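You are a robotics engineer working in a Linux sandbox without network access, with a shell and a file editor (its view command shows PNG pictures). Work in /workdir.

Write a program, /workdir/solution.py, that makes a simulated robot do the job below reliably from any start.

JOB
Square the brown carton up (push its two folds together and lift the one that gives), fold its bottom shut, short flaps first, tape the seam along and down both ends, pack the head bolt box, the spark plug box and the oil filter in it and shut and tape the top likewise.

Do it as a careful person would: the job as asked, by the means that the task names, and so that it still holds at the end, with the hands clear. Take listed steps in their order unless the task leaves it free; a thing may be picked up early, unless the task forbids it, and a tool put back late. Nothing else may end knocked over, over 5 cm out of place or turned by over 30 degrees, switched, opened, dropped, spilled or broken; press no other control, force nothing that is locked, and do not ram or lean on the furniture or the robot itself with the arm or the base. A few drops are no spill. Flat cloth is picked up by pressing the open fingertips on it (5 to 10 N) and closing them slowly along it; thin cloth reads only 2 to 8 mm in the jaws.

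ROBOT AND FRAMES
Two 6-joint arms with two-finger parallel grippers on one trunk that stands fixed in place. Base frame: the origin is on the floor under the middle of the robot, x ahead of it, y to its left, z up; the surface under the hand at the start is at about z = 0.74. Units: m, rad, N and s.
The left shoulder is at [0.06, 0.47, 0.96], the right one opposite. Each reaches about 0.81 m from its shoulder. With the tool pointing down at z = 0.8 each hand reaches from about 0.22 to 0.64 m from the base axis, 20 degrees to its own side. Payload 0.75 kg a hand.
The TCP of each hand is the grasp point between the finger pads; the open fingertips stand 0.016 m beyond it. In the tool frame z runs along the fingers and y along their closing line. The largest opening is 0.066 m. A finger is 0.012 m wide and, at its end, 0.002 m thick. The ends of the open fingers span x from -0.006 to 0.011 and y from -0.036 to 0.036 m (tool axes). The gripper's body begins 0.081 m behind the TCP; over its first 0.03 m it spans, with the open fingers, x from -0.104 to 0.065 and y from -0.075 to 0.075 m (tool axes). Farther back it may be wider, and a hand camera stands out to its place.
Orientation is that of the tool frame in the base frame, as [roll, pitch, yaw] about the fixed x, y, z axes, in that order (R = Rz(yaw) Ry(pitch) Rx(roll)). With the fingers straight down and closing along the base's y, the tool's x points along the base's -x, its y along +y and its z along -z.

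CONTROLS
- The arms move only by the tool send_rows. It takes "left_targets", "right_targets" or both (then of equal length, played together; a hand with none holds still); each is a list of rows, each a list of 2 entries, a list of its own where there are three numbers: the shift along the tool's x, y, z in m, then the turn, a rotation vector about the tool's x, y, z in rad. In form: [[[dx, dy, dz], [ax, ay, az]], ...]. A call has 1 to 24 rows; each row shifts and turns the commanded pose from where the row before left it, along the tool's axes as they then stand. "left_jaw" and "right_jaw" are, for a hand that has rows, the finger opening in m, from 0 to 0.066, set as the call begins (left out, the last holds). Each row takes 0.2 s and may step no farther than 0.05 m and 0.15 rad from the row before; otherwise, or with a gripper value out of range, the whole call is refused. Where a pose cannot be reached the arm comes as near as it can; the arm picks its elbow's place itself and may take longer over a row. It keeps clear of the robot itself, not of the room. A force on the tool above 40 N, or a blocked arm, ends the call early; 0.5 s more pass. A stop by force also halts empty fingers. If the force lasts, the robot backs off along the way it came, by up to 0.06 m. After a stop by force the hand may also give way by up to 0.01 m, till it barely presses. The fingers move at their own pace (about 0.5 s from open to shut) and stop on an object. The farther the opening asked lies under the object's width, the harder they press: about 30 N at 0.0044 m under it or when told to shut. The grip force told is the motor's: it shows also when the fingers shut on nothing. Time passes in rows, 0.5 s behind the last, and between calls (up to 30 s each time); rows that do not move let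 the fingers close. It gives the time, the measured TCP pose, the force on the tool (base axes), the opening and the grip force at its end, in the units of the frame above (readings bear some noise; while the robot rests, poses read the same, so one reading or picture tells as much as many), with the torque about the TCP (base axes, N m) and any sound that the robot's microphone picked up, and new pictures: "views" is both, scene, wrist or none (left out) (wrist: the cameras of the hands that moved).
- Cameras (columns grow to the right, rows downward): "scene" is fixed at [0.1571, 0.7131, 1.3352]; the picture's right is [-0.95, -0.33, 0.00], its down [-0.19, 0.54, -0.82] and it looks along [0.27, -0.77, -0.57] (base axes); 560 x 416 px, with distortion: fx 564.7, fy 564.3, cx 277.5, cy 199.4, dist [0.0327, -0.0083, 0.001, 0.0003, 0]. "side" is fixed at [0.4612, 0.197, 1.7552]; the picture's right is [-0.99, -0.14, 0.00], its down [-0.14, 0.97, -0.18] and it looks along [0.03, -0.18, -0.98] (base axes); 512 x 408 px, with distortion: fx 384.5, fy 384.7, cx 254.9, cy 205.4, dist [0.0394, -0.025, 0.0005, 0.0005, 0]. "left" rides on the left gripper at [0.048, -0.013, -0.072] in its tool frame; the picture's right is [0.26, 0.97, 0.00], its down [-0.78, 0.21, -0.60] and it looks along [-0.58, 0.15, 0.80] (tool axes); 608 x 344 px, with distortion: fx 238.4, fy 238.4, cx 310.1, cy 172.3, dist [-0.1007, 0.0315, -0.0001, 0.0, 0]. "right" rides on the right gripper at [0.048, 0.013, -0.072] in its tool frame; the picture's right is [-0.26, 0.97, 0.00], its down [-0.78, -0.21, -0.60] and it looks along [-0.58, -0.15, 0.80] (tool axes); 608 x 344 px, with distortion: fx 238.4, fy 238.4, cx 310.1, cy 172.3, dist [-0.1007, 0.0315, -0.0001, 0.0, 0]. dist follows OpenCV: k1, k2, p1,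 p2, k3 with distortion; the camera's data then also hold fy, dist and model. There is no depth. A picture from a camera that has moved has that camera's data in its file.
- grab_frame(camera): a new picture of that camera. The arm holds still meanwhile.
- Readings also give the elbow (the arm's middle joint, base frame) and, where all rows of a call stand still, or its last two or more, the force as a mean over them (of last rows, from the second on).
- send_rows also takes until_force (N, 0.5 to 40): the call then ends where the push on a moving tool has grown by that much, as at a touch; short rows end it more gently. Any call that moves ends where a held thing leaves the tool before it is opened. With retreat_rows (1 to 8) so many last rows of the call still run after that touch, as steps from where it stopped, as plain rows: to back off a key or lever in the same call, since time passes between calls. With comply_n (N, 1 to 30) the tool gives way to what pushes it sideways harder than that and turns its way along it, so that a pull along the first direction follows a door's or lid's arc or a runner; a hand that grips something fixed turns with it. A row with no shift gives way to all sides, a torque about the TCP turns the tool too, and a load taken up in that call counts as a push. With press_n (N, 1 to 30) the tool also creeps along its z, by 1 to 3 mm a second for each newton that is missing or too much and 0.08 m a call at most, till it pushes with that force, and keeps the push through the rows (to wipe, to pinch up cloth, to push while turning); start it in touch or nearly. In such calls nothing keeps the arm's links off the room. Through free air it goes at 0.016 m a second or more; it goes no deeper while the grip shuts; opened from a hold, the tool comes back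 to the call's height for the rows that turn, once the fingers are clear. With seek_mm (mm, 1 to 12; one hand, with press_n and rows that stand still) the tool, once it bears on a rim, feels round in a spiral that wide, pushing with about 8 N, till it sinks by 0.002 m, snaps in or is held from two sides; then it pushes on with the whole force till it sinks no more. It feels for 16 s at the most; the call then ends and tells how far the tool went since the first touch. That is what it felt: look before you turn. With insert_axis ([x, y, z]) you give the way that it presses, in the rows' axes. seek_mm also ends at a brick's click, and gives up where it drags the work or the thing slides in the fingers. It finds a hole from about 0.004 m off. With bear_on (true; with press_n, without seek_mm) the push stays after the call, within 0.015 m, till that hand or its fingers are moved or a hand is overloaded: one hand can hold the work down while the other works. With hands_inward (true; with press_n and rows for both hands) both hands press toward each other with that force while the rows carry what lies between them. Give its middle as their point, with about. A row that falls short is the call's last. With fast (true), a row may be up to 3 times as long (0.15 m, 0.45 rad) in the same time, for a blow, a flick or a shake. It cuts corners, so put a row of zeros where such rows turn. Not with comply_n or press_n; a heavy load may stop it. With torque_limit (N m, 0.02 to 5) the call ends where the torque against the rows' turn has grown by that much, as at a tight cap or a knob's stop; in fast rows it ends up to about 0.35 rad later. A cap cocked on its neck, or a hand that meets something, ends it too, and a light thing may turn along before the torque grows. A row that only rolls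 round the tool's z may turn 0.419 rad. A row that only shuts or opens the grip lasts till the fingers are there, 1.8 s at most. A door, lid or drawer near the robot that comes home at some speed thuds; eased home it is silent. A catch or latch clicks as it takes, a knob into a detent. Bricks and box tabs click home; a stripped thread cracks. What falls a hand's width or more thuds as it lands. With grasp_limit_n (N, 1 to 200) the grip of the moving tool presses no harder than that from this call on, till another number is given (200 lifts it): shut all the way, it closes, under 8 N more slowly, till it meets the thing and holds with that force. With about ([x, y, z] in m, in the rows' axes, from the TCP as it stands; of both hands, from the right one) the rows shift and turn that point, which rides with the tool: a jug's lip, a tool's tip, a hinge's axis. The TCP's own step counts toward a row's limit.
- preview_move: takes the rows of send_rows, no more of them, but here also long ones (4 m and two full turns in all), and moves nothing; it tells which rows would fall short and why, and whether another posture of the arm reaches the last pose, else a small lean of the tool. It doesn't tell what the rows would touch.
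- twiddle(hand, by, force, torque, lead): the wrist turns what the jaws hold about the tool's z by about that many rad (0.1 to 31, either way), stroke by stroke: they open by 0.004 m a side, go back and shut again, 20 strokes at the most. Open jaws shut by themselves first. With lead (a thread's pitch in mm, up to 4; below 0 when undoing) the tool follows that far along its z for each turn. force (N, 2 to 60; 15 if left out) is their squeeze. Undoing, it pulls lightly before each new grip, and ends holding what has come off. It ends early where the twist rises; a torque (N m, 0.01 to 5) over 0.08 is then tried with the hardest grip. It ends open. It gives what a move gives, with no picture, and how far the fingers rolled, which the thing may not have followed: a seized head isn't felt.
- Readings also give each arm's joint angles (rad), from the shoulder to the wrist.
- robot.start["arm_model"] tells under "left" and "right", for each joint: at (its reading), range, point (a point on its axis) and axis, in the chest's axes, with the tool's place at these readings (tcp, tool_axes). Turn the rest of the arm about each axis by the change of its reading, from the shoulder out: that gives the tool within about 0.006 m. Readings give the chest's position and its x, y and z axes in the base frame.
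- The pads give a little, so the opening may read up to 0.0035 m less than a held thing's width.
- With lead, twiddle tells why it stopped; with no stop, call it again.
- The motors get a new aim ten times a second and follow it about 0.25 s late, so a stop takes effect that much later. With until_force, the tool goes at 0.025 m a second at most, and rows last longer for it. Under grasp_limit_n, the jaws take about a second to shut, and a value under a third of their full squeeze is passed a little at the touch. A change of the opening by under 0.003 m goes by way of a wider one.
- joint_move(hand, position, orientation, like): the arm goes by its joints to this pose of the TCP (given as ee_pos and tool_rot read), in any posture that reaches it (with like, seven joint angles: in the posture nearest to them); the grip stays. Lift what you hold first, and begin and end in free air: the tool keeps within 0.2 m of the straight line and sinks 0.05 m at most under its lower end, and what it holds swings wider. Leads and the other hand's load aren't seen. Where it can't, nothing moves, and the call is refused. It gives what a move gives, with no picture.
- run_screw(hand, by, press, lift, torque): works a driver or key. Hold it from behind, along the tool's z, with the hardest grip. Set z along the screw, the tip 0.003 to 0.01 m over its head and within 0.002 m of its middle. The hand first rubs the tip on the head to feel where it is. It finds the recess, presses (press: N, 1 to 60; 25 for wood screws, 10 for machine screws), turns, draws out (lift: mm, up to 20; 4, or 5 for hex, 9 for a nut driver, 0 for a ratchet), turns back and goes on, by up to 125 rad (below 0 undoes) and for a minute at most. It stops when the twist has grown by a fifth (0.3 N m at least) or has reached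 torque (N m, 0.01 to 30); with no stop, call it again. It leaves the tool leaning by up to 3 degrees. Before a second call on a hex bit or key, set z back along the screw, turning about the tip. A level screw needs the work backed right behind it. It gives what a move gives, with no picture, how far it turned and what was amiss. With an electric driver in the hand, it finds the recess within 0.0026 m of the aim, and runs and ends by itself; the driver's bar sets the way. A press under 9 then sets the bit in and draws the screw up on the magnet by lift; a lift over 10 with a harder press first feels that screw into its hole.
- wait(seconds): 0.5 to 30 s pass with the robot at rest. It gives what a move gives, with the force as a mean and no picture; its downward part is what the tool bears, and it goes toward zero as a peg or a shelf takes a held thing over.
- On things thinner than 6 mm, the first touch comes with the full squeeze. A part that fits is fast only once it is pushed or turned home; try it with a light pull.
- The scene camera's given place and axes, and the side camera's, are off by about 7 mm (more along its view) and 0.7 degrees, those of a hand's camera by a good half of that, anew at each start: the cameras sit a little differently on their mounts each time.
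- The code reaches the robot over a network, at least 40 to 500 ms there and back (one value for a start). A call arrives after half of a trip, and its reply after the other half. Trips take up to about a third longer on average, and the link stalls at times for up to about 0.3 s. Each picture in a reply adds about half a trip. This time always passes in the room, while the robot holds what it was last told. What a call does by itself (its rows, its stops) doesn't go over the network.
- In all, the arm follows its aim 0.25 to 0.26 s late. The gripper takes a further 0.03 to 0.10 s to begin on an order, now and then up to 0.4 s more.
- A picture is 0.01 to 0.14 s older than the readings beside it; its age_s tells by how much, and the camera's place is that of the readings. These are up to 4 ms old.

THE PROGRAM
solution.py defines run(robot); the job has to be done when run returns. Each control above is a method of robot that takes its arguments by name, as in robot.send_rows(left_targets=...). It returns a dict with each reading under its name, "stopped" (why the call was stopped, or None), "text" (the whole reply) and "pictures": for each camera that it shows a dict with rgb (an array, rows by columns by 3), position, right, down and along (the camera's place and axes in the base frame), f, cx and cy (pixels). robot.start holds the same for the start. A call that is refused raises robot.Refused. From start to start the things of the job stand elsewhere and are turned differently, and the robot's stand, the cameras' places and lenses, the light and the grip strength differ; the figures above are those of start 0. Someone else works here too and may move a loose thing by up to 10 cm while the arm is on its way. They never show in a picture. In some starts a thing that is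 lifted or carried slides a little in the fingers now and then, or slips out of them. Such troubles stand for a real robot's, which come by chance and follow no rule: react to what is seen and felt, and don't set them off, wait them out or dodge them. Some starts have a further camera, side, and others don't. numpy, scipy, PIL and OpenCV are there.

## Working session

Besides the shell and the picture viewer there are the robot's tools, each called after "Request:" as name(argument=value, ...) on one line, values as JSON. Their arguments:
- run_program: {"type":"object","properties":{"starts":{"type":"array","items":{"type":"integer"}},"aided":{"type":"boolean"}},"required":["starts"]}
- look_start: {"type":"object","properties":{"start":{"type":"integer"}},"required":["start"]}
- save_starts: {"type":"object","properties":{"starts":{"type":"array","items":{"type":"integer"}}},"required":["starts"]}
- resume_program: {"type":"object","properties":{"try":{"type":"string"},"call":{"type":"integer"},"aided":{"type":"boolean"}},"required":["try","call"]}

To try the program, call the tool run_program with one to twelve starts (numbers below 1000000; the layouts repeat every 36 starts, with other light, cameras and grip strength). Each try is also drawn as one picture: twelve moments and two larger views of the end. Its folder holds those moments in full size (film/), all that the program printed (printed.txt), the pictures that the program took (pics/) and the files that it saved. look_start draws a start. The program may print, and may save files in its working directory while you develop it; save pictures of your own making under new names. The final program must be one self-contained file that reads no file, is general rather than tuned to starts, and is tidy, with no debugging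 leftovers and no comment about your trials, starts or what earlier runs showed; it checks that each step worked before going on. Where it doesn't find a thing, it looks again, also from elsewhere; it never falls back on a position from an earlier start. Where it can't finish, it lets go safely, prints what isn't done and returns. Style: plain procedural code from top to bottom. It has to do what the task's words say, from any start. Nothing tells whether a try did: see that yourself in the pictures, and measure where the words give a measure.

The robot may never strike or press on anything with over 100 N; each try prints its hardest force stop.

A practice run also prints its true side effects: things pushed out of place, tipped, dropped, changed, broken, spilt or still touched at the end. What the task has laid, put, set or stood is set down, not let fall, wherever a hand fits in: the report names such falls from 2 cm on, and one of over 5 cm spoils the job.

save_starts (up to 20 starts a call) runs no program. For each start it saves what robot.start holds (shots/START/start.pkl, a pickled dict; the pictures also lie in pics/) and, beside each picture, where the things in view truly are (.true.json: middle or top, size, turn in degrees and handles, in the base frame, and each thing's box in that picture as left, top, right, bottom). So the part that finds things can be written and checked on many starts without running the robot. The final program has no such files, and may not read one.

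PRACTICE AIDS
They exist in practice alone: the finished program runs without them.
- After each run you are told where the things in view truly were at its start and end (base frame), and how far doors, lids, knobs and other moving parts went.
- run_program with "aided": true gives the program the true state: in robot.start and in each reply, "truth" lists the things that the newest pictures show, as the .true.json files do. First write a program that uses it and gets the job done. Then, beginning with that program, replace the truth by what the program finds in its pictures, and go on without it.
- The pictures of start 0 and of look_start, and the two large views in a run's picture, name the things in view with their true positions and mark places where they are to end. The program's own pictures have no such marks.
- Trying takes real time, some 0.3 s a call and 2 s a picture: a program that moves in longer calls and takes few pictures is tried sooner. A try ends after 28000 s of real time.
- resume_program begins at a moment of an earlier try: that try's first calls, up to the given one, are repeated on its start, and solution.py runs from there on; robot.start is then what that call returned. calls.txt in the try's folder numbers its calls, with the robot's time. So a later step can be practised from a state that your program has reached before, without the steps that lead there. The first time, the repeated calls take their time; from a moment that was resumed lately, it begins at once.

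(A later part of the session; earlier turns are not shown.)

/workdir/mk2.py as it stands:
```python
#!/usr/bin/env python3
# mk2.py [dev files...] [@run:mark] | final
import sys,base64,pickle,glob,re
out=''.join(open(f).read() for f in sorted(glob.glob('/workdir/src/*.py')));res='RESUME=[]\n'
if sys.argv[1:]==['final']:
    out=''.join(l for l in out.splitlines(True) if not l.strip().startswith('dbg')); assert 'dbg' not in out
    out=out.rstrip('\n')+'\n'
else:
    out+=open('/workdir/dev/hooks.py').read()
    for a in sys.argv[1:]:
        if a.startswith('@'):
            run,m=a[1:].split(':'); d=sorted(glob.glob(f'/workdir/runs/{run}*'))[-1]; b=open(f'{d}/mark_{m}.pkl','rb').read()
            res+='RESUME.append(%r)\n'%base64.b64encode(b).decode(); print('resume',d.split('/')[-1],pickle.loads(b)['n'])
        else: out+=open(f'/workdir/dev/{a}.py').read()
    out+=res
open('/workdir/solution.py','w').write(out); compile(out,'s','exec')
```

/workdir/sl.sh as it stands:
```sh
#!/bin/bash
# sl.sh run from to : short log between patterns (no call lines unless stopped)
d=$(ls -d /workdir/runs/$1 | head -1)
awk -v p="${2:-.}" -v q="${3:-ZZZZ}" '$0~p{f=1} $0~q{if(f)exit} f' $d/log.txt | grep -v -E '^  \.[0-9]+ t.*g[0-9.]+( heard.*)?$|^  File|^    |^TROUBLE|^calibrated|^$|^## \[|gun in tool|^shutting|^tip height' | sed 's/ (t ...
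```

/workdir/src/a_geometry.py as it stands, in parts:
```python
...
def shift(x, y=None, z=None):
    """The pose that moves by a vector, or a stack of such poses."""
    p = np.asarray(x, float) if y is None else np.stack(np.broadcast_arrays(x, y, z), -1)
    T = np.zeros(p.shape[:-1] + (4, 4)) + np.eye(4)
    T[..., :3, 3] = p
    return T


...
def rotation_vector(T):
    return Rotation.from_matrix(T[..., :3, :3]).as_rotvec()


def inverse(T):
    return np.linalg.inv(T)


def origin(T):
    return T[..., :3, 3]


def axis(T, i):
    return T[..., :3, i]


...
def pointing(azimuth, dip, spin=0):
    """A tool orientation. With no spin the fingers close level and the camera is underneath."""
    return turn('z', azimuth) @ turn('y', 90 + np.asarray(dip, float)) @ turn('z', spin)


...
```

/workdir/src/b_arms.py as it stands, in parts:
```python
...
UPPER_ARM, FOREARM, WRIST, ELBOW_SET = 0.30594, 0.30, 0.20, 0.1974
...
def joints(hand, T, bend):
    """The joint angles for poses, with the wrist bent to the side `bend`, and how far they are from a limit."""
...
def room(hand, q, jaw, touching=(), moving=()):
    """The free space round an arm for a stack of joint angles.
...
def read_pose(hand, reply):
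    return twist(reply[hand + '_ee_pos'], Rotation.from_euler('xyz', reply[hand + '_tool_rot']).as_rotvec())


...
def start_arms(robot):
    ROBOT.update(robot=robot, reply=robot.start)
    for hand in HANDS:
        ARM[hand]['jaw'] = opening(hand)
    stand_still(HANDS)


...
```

```bash
cd /workdir; grep -h 'out of reach' runs/077_start2/log.txt runs/077_start1/log.txt runs/077_start12/log.txt | grep '^  \.' | sed 's/  */ /g' | cut -c1-420 | head -12; grep -n -B6 -m1 'out of reach' runs/077_start2/log.txt | sed 's/  */ /g' | cut -c1-200; grep -A12 -m1 'TROUBLE' <(awk '/MARK s4/{f=1} f' runs/077_start2/log.txt) | grep -E 'line|Error'
```

```text
 .581 t1105 l [ 0.251 -0.016 0.811] e[ 9 -10 3] r[0 0 0] F[ 4 -9 -7] g0.0 r [ 0.459 -0.208 0.805] e[-3 2 -5] r[0 0 0] F[-13 -4 3] g65.5 left hand out of reach, approached as far as the arm can: row 5 (row 5: the arm would meet the robot's body; short by 0.005 m and 0.0 rad)
 .582 t1106 l [ 0.251 -0.016 0.811] e[ 5 -11 -22] r[0 0 0] F[ 4 -8 -7] g0.0 left hand out of reach, approached as far as the arm can: row 1 (row 1: the arm would meet the robot's body; short by 0.019 m and 0.017 rad)
 .583 t1106 l [ 0.251 -0.016 0.811] e[ 5 -11 -22] r[0 0 0] F[ 3 -8 -7] g0.0 left hand out of reach, approached as far as the arm can: row 1 (row 1: the arm would meet the robot's body; short by 0.021 m and 0.017 rad)
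 .584 t1107 l [ 0.251 -0.016 0.811] e[ 5 -11 -22] r[0 0 0] F[ 3 -8 -7] g0.0 left hand out of reach, approached as far as the arm can: row 1 (row 1: the arm would meet the robot's body; short by 0.019 m and 0.017 rad)
 .585 t1108 l [ 0.251 -0.016 0.811] e[ 5 -11 -22] r[0 0 0] F[ 4 -6 -7] g0.0 left hand out of reach, approached as far as the arm can: row 1 (row 1: the arm would meet the robot's body; short by 0.02 m and 0.017 rad)
 .586 t1109 l [ 0.251 -0.015 0.812] e[ 5 -11 -21] r[0 0 0] F[ 4 -8 -8] g0.0 left hand out of reach, approached as far as the arm can: row 1 (row 1: the arm would meet the robot's body; short by 0.019 m and 0.017 rad)
 .212 t413 l [ 0.306 -0.1 0.906] e[ 2 -2 10] r[-1 -1 0] F[-3 7 0] g49.6 r [ 0.478 -0.251 0.906] e[ 1 -3 2] r[0 0 0] F[0 0 0] g50.4 left hand out of reach, approached as far as the arm can: row 1 (row 1: the arm can't take that pose from this posture; short by 0.0 m and 0.052 rad)
 .685 t1230 l [ 0.311 -0.091 0.831] e[1 1 0] r[0 0 1] F[-2 7 -1] g50.4 r [ 0.474 -0.248 0.839] e[ 1 3 19] r[ 2 -1 0] F[4 1 1] g50.1 right hand out of reach, approached as far as the arm can: row 1 (row 1: the arm can't take that pose from this posture; short by 0.0 m and 0.052 rad)
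 .468 t888 l [ 0.464 -0.125 0.882] e[-12 -15 41] r[-4 0 0] F[ 2 -3 -5] g0.0 r [ 0.23 -0.194 0.843] e[1 1 1] r[0 0 0] F[-1 -2 0] g0.0 left hand out of reach, approached as far as the arm can: row 3 (row 3: joint 2 at its end (1 is at the shoulder); short by 0.026 m and 0.035 rad) stopped in row 3 (left hand): the force on the tool passed its limit at 42 N
586- .575 t1101 l [ 0.258 -0.024 0.814] e[-5 1 -6] r[1 1 0] F[-3 5 -6] g0.0 r [ 0.446 -0.201 0.817] e[ 6 -10 -5] r[0 0 0] F[-8 -9 2] g66.0
587-## carried (0.407 -0.059 0.796) -43 89 bB=89 bT=-46 bw=91 fB=90 fT=-16 lB=95 lT=-1 lw=88 rB=92 rT=0 rw=88
588- .577 t1102 l [ 0.257 -0.024 0.811] e[-7 1 -4] r[1 1 0] F[-6 13 5] g0.0 r [ 0.446 -0.2 0.814] e[ 6 -9 -4] r[-1 -1 0] F[-7 -9 3] g65.8
589- .578 t1102 l [ 0.257 -0.025 0.808] e[-7 0 -4] r[ 1 1 -1] F[-7 14 8] g0.0 r [ 0.446 -0.2 0.811] e[ 6 -9 -3] r[ 0 -1 0] F[-1 -8 4] g66.0
590- .579 t1103 l [ 0.257 -0.026 0.808] e[-7 0 0] r[ 0 0 -1] F[-11 20 13] g0.0 r [ 0.447 -0.2 0.811] e[ 7 -9 1] r[ 0 -1 0] F[ -5 -12 10] g66.0
591-## set -0 (0.405 -0.059 0.793) -42 90 bB=89 bT=-46 bw=91 fB=90 fT=-16 lB=95 lT=-1 lw=88 rB=92 rT=0 rw=88
592: .581 t1105 l [ 0.251 -0.016 0.811] e[ 9 -10 3] r[0 0 0] F[ 4 -9 -7] g0.0 r [ 0.459 -0.208 0.805] e[-3 2 -5] r[0 0 0] F[-13 -4 3] g65.5 left hand out of reach, approached as far as the arm can: ro
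  File "solution.py", line 2071, in attempt
  File "solution.py", line 2038, in make_ready_for_packing
  File "solution.py", line 1417, in bring_carton
  File "solution.py", line 1356, in carry
```

```bash
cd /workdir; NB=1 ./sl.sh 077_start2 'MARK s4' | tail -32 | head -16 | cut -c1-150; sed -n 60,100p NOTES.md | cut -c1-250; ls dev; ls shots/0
```

```text
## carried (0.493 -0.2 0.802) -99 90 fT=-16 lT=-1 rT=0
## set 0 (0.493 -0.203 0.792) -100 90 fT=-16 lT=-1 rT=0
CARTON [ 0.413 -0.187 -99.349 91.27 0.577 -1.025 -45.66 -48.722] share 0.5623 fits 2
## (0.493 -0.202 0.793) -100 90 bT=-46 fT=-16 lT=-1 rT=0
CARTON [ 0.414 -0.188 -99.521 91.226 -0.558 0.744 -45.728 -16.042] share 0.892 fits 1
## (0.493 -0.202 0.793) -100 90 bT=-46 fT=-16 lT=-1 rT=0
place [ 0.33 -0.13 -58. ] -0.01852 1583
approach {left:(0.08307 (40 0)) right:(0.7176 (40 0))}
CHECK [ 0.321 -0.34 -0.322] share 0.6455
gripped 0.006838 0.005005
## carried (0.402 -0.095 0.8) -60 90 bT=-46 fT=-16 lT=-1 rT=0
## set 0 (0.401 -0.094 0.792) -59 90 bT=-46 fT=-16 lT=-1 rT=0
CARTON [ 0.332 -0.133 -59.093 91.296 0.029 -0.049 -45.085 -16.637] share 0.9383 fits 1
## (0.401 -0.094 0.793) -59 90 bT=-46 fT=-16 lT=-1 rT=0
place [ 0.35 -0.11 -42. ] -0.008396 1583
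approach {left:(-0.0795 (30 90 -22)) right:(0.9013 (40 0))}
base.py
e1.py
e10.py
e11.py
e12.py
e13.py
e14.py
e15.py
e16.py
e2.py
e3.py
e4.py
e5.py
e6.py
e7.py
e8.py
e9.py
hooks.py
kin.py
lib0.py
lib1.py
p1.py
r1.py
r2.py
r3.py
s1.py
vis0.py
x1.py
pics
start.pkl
```

```bash
cd /workdir; cat > dev/x2.py <<'E'

def run(robot):
    start_arms(robot)
    import re
    hand='left'
    S=read_pose(hand,robot.start)
    for az,dip,spin in ((0,20,0),(-30,30,90),(0,45,0),(-45,30,0),(0,80,0)):
        for y in (0.3,0.15,0.0,-0.1):
            out=[]
            for z in (0.77,0.80,0.83,0.87,0.92):
                way=[shift(0.42,y,0.95)@pointing(az,dip,spin),shift(0.42,y,z)@pointing(az,dip,spin)]+[shift(x,y,z)@pointing(az,dip,spin) for x in np.arange(0.38,0.12,-0.012)]
                rows=[];P=S
                for T in way:
                    c=inverse(P)@T; rows.append([origin(c).tolist(),rotation_vector(c).tolist()]); P=T
                try: t=robot.preview_move(left_targets=rows[:24])['text']
                except Exception as e: t=str(e)
                m=[(int(a),b) for a,b in re.findall(r'row (\d+): ([^;]*)',t)]
                b=[a for a,w in m if 'body' in w]
                if z==0.77 and y==0 and az==0 and dip==20: print(t[:900])
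                if b:
                    T=way[b[0]-1]; q,_=joints(hand,T,1); w=origin(T)-WRIST*axis(T,2)
                    out.append('x%.3f w(%.2f,%.2f,%.2f) r%d'%(T[0,3],*w,1000*room(hand,q[None],0.066,moving=('table','right'))[0]))
                else: out.append('-' if not m else 'o%d'%m[0][0])
            print(az,dip,spin,y,' | '.join(out))
E
./mk2.py x2
```

```text
(no output)
```

Request:
run_program(starts=[2], aided=true)

```text
start 2: the program ran to its end; ended at 6 s after 100 calls; force stops 0; side effects: none; picture: runs/078_start2/film.png
truly, at the start (base frame, m): brown carton middle [0.407, -0.069, 0.742], turned -89.0 degrees; head bolt box middle [0.355, 0.182, 0.763], turned 138.0 degrees; brown carton inside top [0.363, -0.069, 0.818], turned -89.0 degrees; spark plug box middle [0.408, 0.241, 0.761], turned 138.0 degrees; oil filter middle [0.461, 0.299, 0.775], turned 138.0 degrees; brown carton left bottom flap middle [0.322, -0.035, 0.748], turned to 0.0 degrees (shut 90.0, open 0.0); brown carton front bottom flap middle [0.318, -0.07, 0.742], turned to 0.0 degrees (shut 90.0, open 0.0); order board middle [0.412, 0.245, 0.749], turned 138.0 degrees; brown carton left wall middle [0.407, -0.034, 0.748], turned to 2.0 degrees (shut 90.0, open 0.0); brown carton back bottom flap middle [0.32, -0.22, 0.751], turned to 0.0 degrees (shut 90.0, open 0.0); brown carton back wall middle [0.409, -0.219, 0.751], turned to 178.0 degrees (shut 90.0, open 0.0); brown carton right bottom flap middle [0.324, -0.255, 0.744], turned to -0.0 degrees (shut 90.0, open 0.0); brown carton left top flap middle [0.492, -0.033, 0.748], turned to 0.0 degrees (shut 90.0, open 0.0); brown carton front top flap middle [0.496, -0.068, 0.742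], turned to 0.0 degrees (shut 90.0, open 0.0); brown carton right wall middle [0.409, -0.254, 0.744], turned to 2.0 degrees (shut 90.0, open 0.0); brown carton back top flap middle [0.498, -0.218, 0.751], turned to 0.0 degrees (shut 90.0, open 0.0)
truly, at the end (base frame, m): brown carton middle [0.407, -0.069, 0.742], turned -89.0 degrees; head bolt box middle [0.355, 0.182, 0.763], turned 138.0 degrees; brown carton inside top [0.363, -0.069, 0.818], turned -89.0 degrees; spark plug box middle [0.408, 0.241, 0.761], turned 138.0 degrees; oil filter middle [0.461, 0.299, 0.775], turned 138.0 degrees; brown carton left bottom flap middle [0.322, -0.035, 0.748], turned to 0.0 degrees (shut 90.0, open 0.0); brown carton front bottom flap middle [0.318, -0.07, 0.742], turned to 0.0 degrees (shut 90.0, open 0.0); order board middle [0.412, 0.245, 0.749], turned 138.0 degrees; brown carton left wall middle [0.407, -0.034, 0.748], turned to 2.0 degrees (shut 90.0, open 0.0); brown carton back bottom flap middle [0.32, -0.22, 0.751], turned to 0.0 degrees (shut 90.0, open 0.0); brown carton back wall middle [0.409, -0.219, 0.751], turned to 178.0 degrees (shut 90.0, open 0.0); brown carton right bottom flap middle [0.324, -0.255, 0.744], turned to -0.0 degrees (shut 90.0, open 0.0); brown carton left top flap middle [0.492, -0.033, 0.748], turned to 0.0 degrees (shut 90.0, open 0.0); brown carton front top flap middle [0.496, -0.068, 0.742], turned to 0.0 degrees (shut 90.0, open 0.0); brown carton right wall middle [0.409, -0.254, 0.744], turned to 2.0 degrees (shut 90.0, open 0.0); brown carton back top flap middle [0.498, -0.218, 0.751], turned to 0.0 degrees (shut 90.0, open 0.0)
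truly, parts that move: brown carton left bottom flap turns from 90 (shut) to 0 (open) degrees: 0 at the start, 0 to 0 on the way, 0 at the end; brown carton front bottom flap turns from 90 (shut) to 0 (open) degrees: 0 at the start, 0 to 0 on the way, 0 at the end; brown carton left wall turns from 90 (shut) to 0 (open) degrees: 2 at the start, 2 to 2 on the way, 2 at the end; brown carton back bottom flap turns from 90 (shut) to 0 (open) degrees: 0 at the start, 0 to 0 on the way, 0 at the end; brown carton back wall turns from 90 (shut) to 0 (open) degrees: 178 at the start, 178 to 178 on the way, 178 at the end; brown carton right bottom flap turns from 90 (shut) to 0 (open) degrees: -0 at the start, -0 to -0 on the way, -0 at the end; brown carton left top flap turns from 90 (shut) to 0 (open) degrees: 0 at the start, 0 to 0 on the way, 0 at the end; brown carton front top flap turns from 90 (shut) to 0 (open) degrees: 0 at the start, 0 to 0 on the way, 0 at the end
0 20 0 0.3 o2 | o2 | o5 | x0.164 w(-0.02,0.30,0.94) r-5 | -
0 20 0 0.15 x0.368 w(0.18,0.15,0.84) r-34 | x0.344 w(0.16,0.15,0.87) r-16 | x0.272 w(0.08,0.15,0.90) r-22 | - | -
left hand would fall short: row 3, 4, 5, 6, 7, 8, 9, 10, 11, 12, 13, 14, 15, 16, 17, 18, 19, 20, 21, 22, 23, 24 (row 3: the arm would meet the robot's body; short by 0.004 m and 0.0 rad; no clear posture reaches the last pose from here)
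0 20 0 0.0 x0.380 w(0.19,0.00,0.84) r-22 | x0.344 w(0.16,0.00,0.87) r-16 | x0.272 w(0.08,0.00,0.90) r-22 | - | -
0 20 0 -0.1 o1 | o1 | o1 | o1 | o1
-30 30 90 0.3 o1 | o1 | o1 | o1 | o1
-30 30 90 0.15 x0.320 w(0.17,0.24,0.87) r-17 | x0.284 w(0.13,0.24,0.90) r-4 | x0.284 w(0.13,0.24,0.93) r-1 | x0.152 w(0.00,0.24,0.97) r-10 | -
-30 30 90 0.0 x0.320 w(0.17,0.09,0.87) r-17 | x0.284 w(0.13,0.09,0.90) r-4 | x0.284 w(0.13,0.09,0.93) r-1 | - | -
-30 30 90 -0.1 o1 | o1 | o1 | o1 | o1
0 45 0 0.3 x0.272 w(0.13,0.30,0.91) r-18 | x0.272 w(0.13,0.30,0.94) r-18 | x0.188 w(0.05,0.30,0.97) r-6 | - | -
0 45 0 0.15 x0.272 w(0.13,0.15,0.91) r-18 | x0.272 w(0.13,0.15,0.94) r-18 | x0.188 w(0.05,0.15,0.97) r-6 | - | -
0 45 0 0.0 o1 | o1 | o1 | o1 | o1
0 45 0 -0.1 o1 | o1 | o1 | o1 | o1
-45 30 0 0.3 o3 | o3 | o7 | o14 | o16
-45 30 0 0.15 x0.284 w(0.16,0.27,0.87) r-17 | x0.272 w(0.15,0.27,0.90) r-12 | x0.260 w(0.14,0.27,0.93) r-5 | - | -
-45 30 0 0.0 x0.296 w(0.17,0.12,0.87) r-14 | x0.272 w(0.15,0.12,0.90) r-12 | x0.260 w(0.14,0.12,0.93) r-5 | - | -
-45 30 0 -0.1 x0.284 w(0.16,0.02,0.87) r-17 | x0.272 w(0.15,0.02,0.90) r-12 | x0.260 w(0.14,0.02,0.93) r-5 | - | -
0 80 0 0.3 x0.236 w(0.20,0.30,0.97) r-9 | x0.188 w(0.15,0.30,1.00) r-6 | x0.176 w(0.14,0.30,1.03) r-3 | - | -
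0 80 0 0.15 x0.224 w(0.19,0.15,0.97) r-9 | x0.188 w(0.15,0.15,1.00) r-6 | x0.176 w(0.14,0.15,1.03) r-3 | - | -
0 80 0 0.0 x0.200 w(0.17,0.00,0.97) r-9 | x0.188 w(0.15,0.00,1.00) r-6 | x0.176 w(0.14,0.00,1.03) r-3 | o6 | o4
0 80 0 -0.1 o1 | o1 | o1 | o1 | o1
```

```bash
cd /workdir; for s in 1 3 4 9 26 2 23; do echo "== $s"; grep -m1 -B1 -A4 '^## spreading' runs/077_start$s/log.txt | sed 's/  */ /g; s/ [bflr]B=[-0-9]*//g; s/ [blr]w=[0-9]*//g' | cut -c1-150 | sed -n '1,3p;5,6p' | grep -v '^  \.' ; done; grep -c 'has been moved' runs/077*/log.txt | tr '\n' ' '
```

```text
== 1
 .385 t712 l [ 0.457 -0.048 0.905] e[-16 -12 6] r[-1 0 -2] F[-15 8 3] g0.0 r [ 0.272 -0.11 0.907] e[8 1 7] r[ 1 -1 -1] F[14 8 3] g0.0
## spreading (0.443 -0.058 0.792) -76 90 bT=-29 fT=-28 lT=0 rT=0
 .387 t714 l [ 0.488 -0.038 0.851] e[-4 -8 10] r[-2 0 0] F[-7 6 8] g0.0 r [ 0.247 -0.115 0.848] e[3 2 7] r[ 1 -1 0] F[ 1 2 10] g0.0
 .389 t716 l [ 0.493 -0.03 0.84 ] e[0 0 0] r[0 0 0] F[-7 3 6] g0.0 r [ 0.244 -0.116 0.841] e[ 0 0 -1] r[0 0 0] F[0 0 8] g0.0
## spread (0.444 -0.056 0.792) -76 90 bT=-118 fT=-112 lT=-1 rT=0
== 3
 .356 t676 l [ 0.459 -0.051 0.903] e[-17 -13 4] r[-1 1 -1] F[-20 10 3] g0.0 r [ 0.274 -0.112 0.908] e[7 1 8] r[ 1 -1 -1] F[14 8 2] g0.0
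## spreading (0.443 -0.054 0.792) -76 90 bT=-30 fT=-27 lT=0 rT=0
 .358 t678 l [ 0.494 -0.04 0.852] e[-2 -7 12] r[-2 0 0] F[ 3 -4 9] g0.0 r [ 0.247 -0.117 0.85 ] e[0 1 8] r[ 1 -1 0] F[ 1 2 10] g0.0
 .360 t680 l [ 0.495 -0.031 0.838] e[-1 1 -3] r[1 1 0] F[-7 2 7] g0.0 r [ 0.248 -0.117 0.843] e[0 0 1] r[0 0 0] F[-4 -6 8] g0.0
 .361 t681 l [ 0.5 -0.028 0.839] e[ 4 5 -1] r[0 0 0] F[ 12 -12 0] g0.0
== 4
 .363 t728 l [ 0.464 -0.021 0.905] e[-12 -10 5] r[-1 0 -1] F[-17 10 2] g0.0 r [ 0.277 -0.092 0.91 ] e[ 8 1 10] r[ 1 -1 -1] F[13 7 2] g0.0
## spreading (0.449 -0.037 0.792) -76 90 bT=-27 fT=-32 lT=0 rT=0
 .365 t730 l [ 0.493 -0.012 0.852] e[-3 -7 10] r[-1 0 0] F[ 3 -6 9] g0.0 r [ 0.251 -0.097 0.849] e[2 2 7] r[ 0 -1 0] F[0 0 9] g0.0
 .367 t732 l [ 0.497 -0.006 0.842] e[ 1 -1 0] r[0 0 0] F[-12 7 7] g0.0 r [ 0.248 -0.098 0.842] e[-1 0 0] r[0 0 0] F[-1 -1 7] g0.0
## spread (0.449 -0.036 0.792) -75 90 bT=-117 fT=-110 lT=0 rT=0
== 9
 .415 t738 l [ 0.477 -0.046 0.9 ] e[-17 -15 2] r[-1 1 -2] F[-20 10 2] g0.0 r [ 0.296 -0.108 0.909] e[10 0 9] r[ 1 -1 -1] F[13 7 2] g0.0
## spreading (0.467 -0.054 0.792) -76 90 bT=-28 fT=-25 lT=0 rT=0
 .417 t740 l [ 0.511 -0.034 0.854] e[-3 -8 13] r[-2 0 0] F[ 5 -6 10] g0.0 r [ 0.271 -0.111 0.848] e[4 2 6] r[ 1 -1 0] F[ 0 -2 10] g0.0
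 .419 t742 l [ 0.516 -0.022 0.836] e[ 1 4 -5] r[1 0 0] F[-6 4 6] g0.0 r [ 0.266 -0.111 0.842] e[0 2 0] r[0 0 0] F[0 0 5] g0.0
 .420 t743 l [ 0.52 -0.021 0.842] e[6 5 2] r[ 0 -1 0] F[15 -9 0] g0.0 r [ 0.264 -0.113 0.841] e[-2 0 0] r[0 0 0] F[ 2 6 -3] g0.0
== 26
 .423 t902 l [ 0.462 -0.068 0.904] e[-16 -14 5] r[-1 0 -2] F[-18 11 3] g0.0 r [ 0.278 -0.13 0.908] e[9 0 8] r[ 1 -1 -1] F[15 7 1] g0.0
## spreading (0.447 -0.072 0.792) -76 90 bT=-28 fT=-30 lT=0 rT=0
 .425 t905 l [ 0.494 -0.056 0.851] e[-3 -8 11] r[-1 0 -1] F[-1 -1 10] g0.0 r [ 0.252 -0.135 0.847] e[3 1 5] r[ 1 -1 0] F[ 1 1 10] g0.0
 .427 t907 l [ 0.499 -0.048 0.84 ] e[2 0 0] r[0 0 0] F[-4 1 7] g0.0 r [ 0.249 -0.135 0.842] e[0 0 0] r[0 0 0] F[1 0 7] g0.0
 .428 t908 l [ 0.5 -0.044 0.84 ] e[ 3 4 -1] r[1 0 0] F[ 16 -14 -1] g0.0
== 2
 .399 t696 l [ 0.435 -0.093 0.901] e[-23 -16 2] r[-1 1 -2] F[-20 13 2] g0.0 r [ 0.258 -0.15 0.907] e[10 1 7] r[ 1 -1 -1] F[14 7 1] g0.0
## spreading (0.431 -0.101 0.792) -77 90 bT=-28 fT=-20 lT=-1 rT=0
 .401 t698 l [ 0.473 -0.075 0.836] e[-5 -4 -4] r[0 1 0] F[-1 2 4] g0.0 r [ 0.232 -0.156 0.843] e[3 0 1] r[0 0 0] F[1 1 3] g0.0
 .403 t700 l [ 0.48 -0.071 0.843] e[3 1 3] r[0 0 1] F[ 16 -18 -4] g0.0 r [ 0.227 -0.157 0.841] e[-1 0 -1] r[0 0 0] F[ 0 -1 2] g0.0
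 .404 t700 l [ 0.478 -0.072 0.84 ] e[0 0 0] r[0 0 0] F[ 3 -4 3] g0.0 r [ 0.229 -0.155 0.843] e[1 1 1] r[0 0 0] F[-5 -5 1] g0.0
== 23
 .472 t906 l [ 0.414 -0.129 0.905] e[-18 -14 6] r[-2 0 -2] F[-16 12 2] g0.0 r [ 0.23 -0.19 0.906] e[7 3 6] r[ 1 -1 -1] F[14 7 3] g0.0
## spreading (0.391 -0.14 0.792) -78 90 bT=-29 fT=-25 lT=0 rT=0
 .474 t909 l [ 0.451 -0.115 0.855] e[ 0 -6 14] r[-2 0 0] F[ 2 -3 9] g0.0 r [ 0.205 -0.193 0.856] e[ 1 7 14] r[ 2 -1 0] F[ -8 -16 32] g0.0
 .476 t911 l [ 0.451 -0.113 0.846] e[ 0 -4 6] r[-1 0 0] F[1 1 2] g0.0 r [ 0.205 -0.19 0.858] e[ 1 10 16] r[ 2 -1 1] F[-2 1 4] g0.0 stopped in row 1 (r
TROUBLE Traceback (most recent call last):
runs/077_start1/log.txt:0 runs/077_start12/log.txt:0 runs/077_start2/log.txt:0 runs/077_start23/log.txt:0 runs/077_start26/log.txt:0 runs/077_start3/log.txt:0 runs/077_start4/log.txt:0 runs/077_start9/log.txt:0 
```

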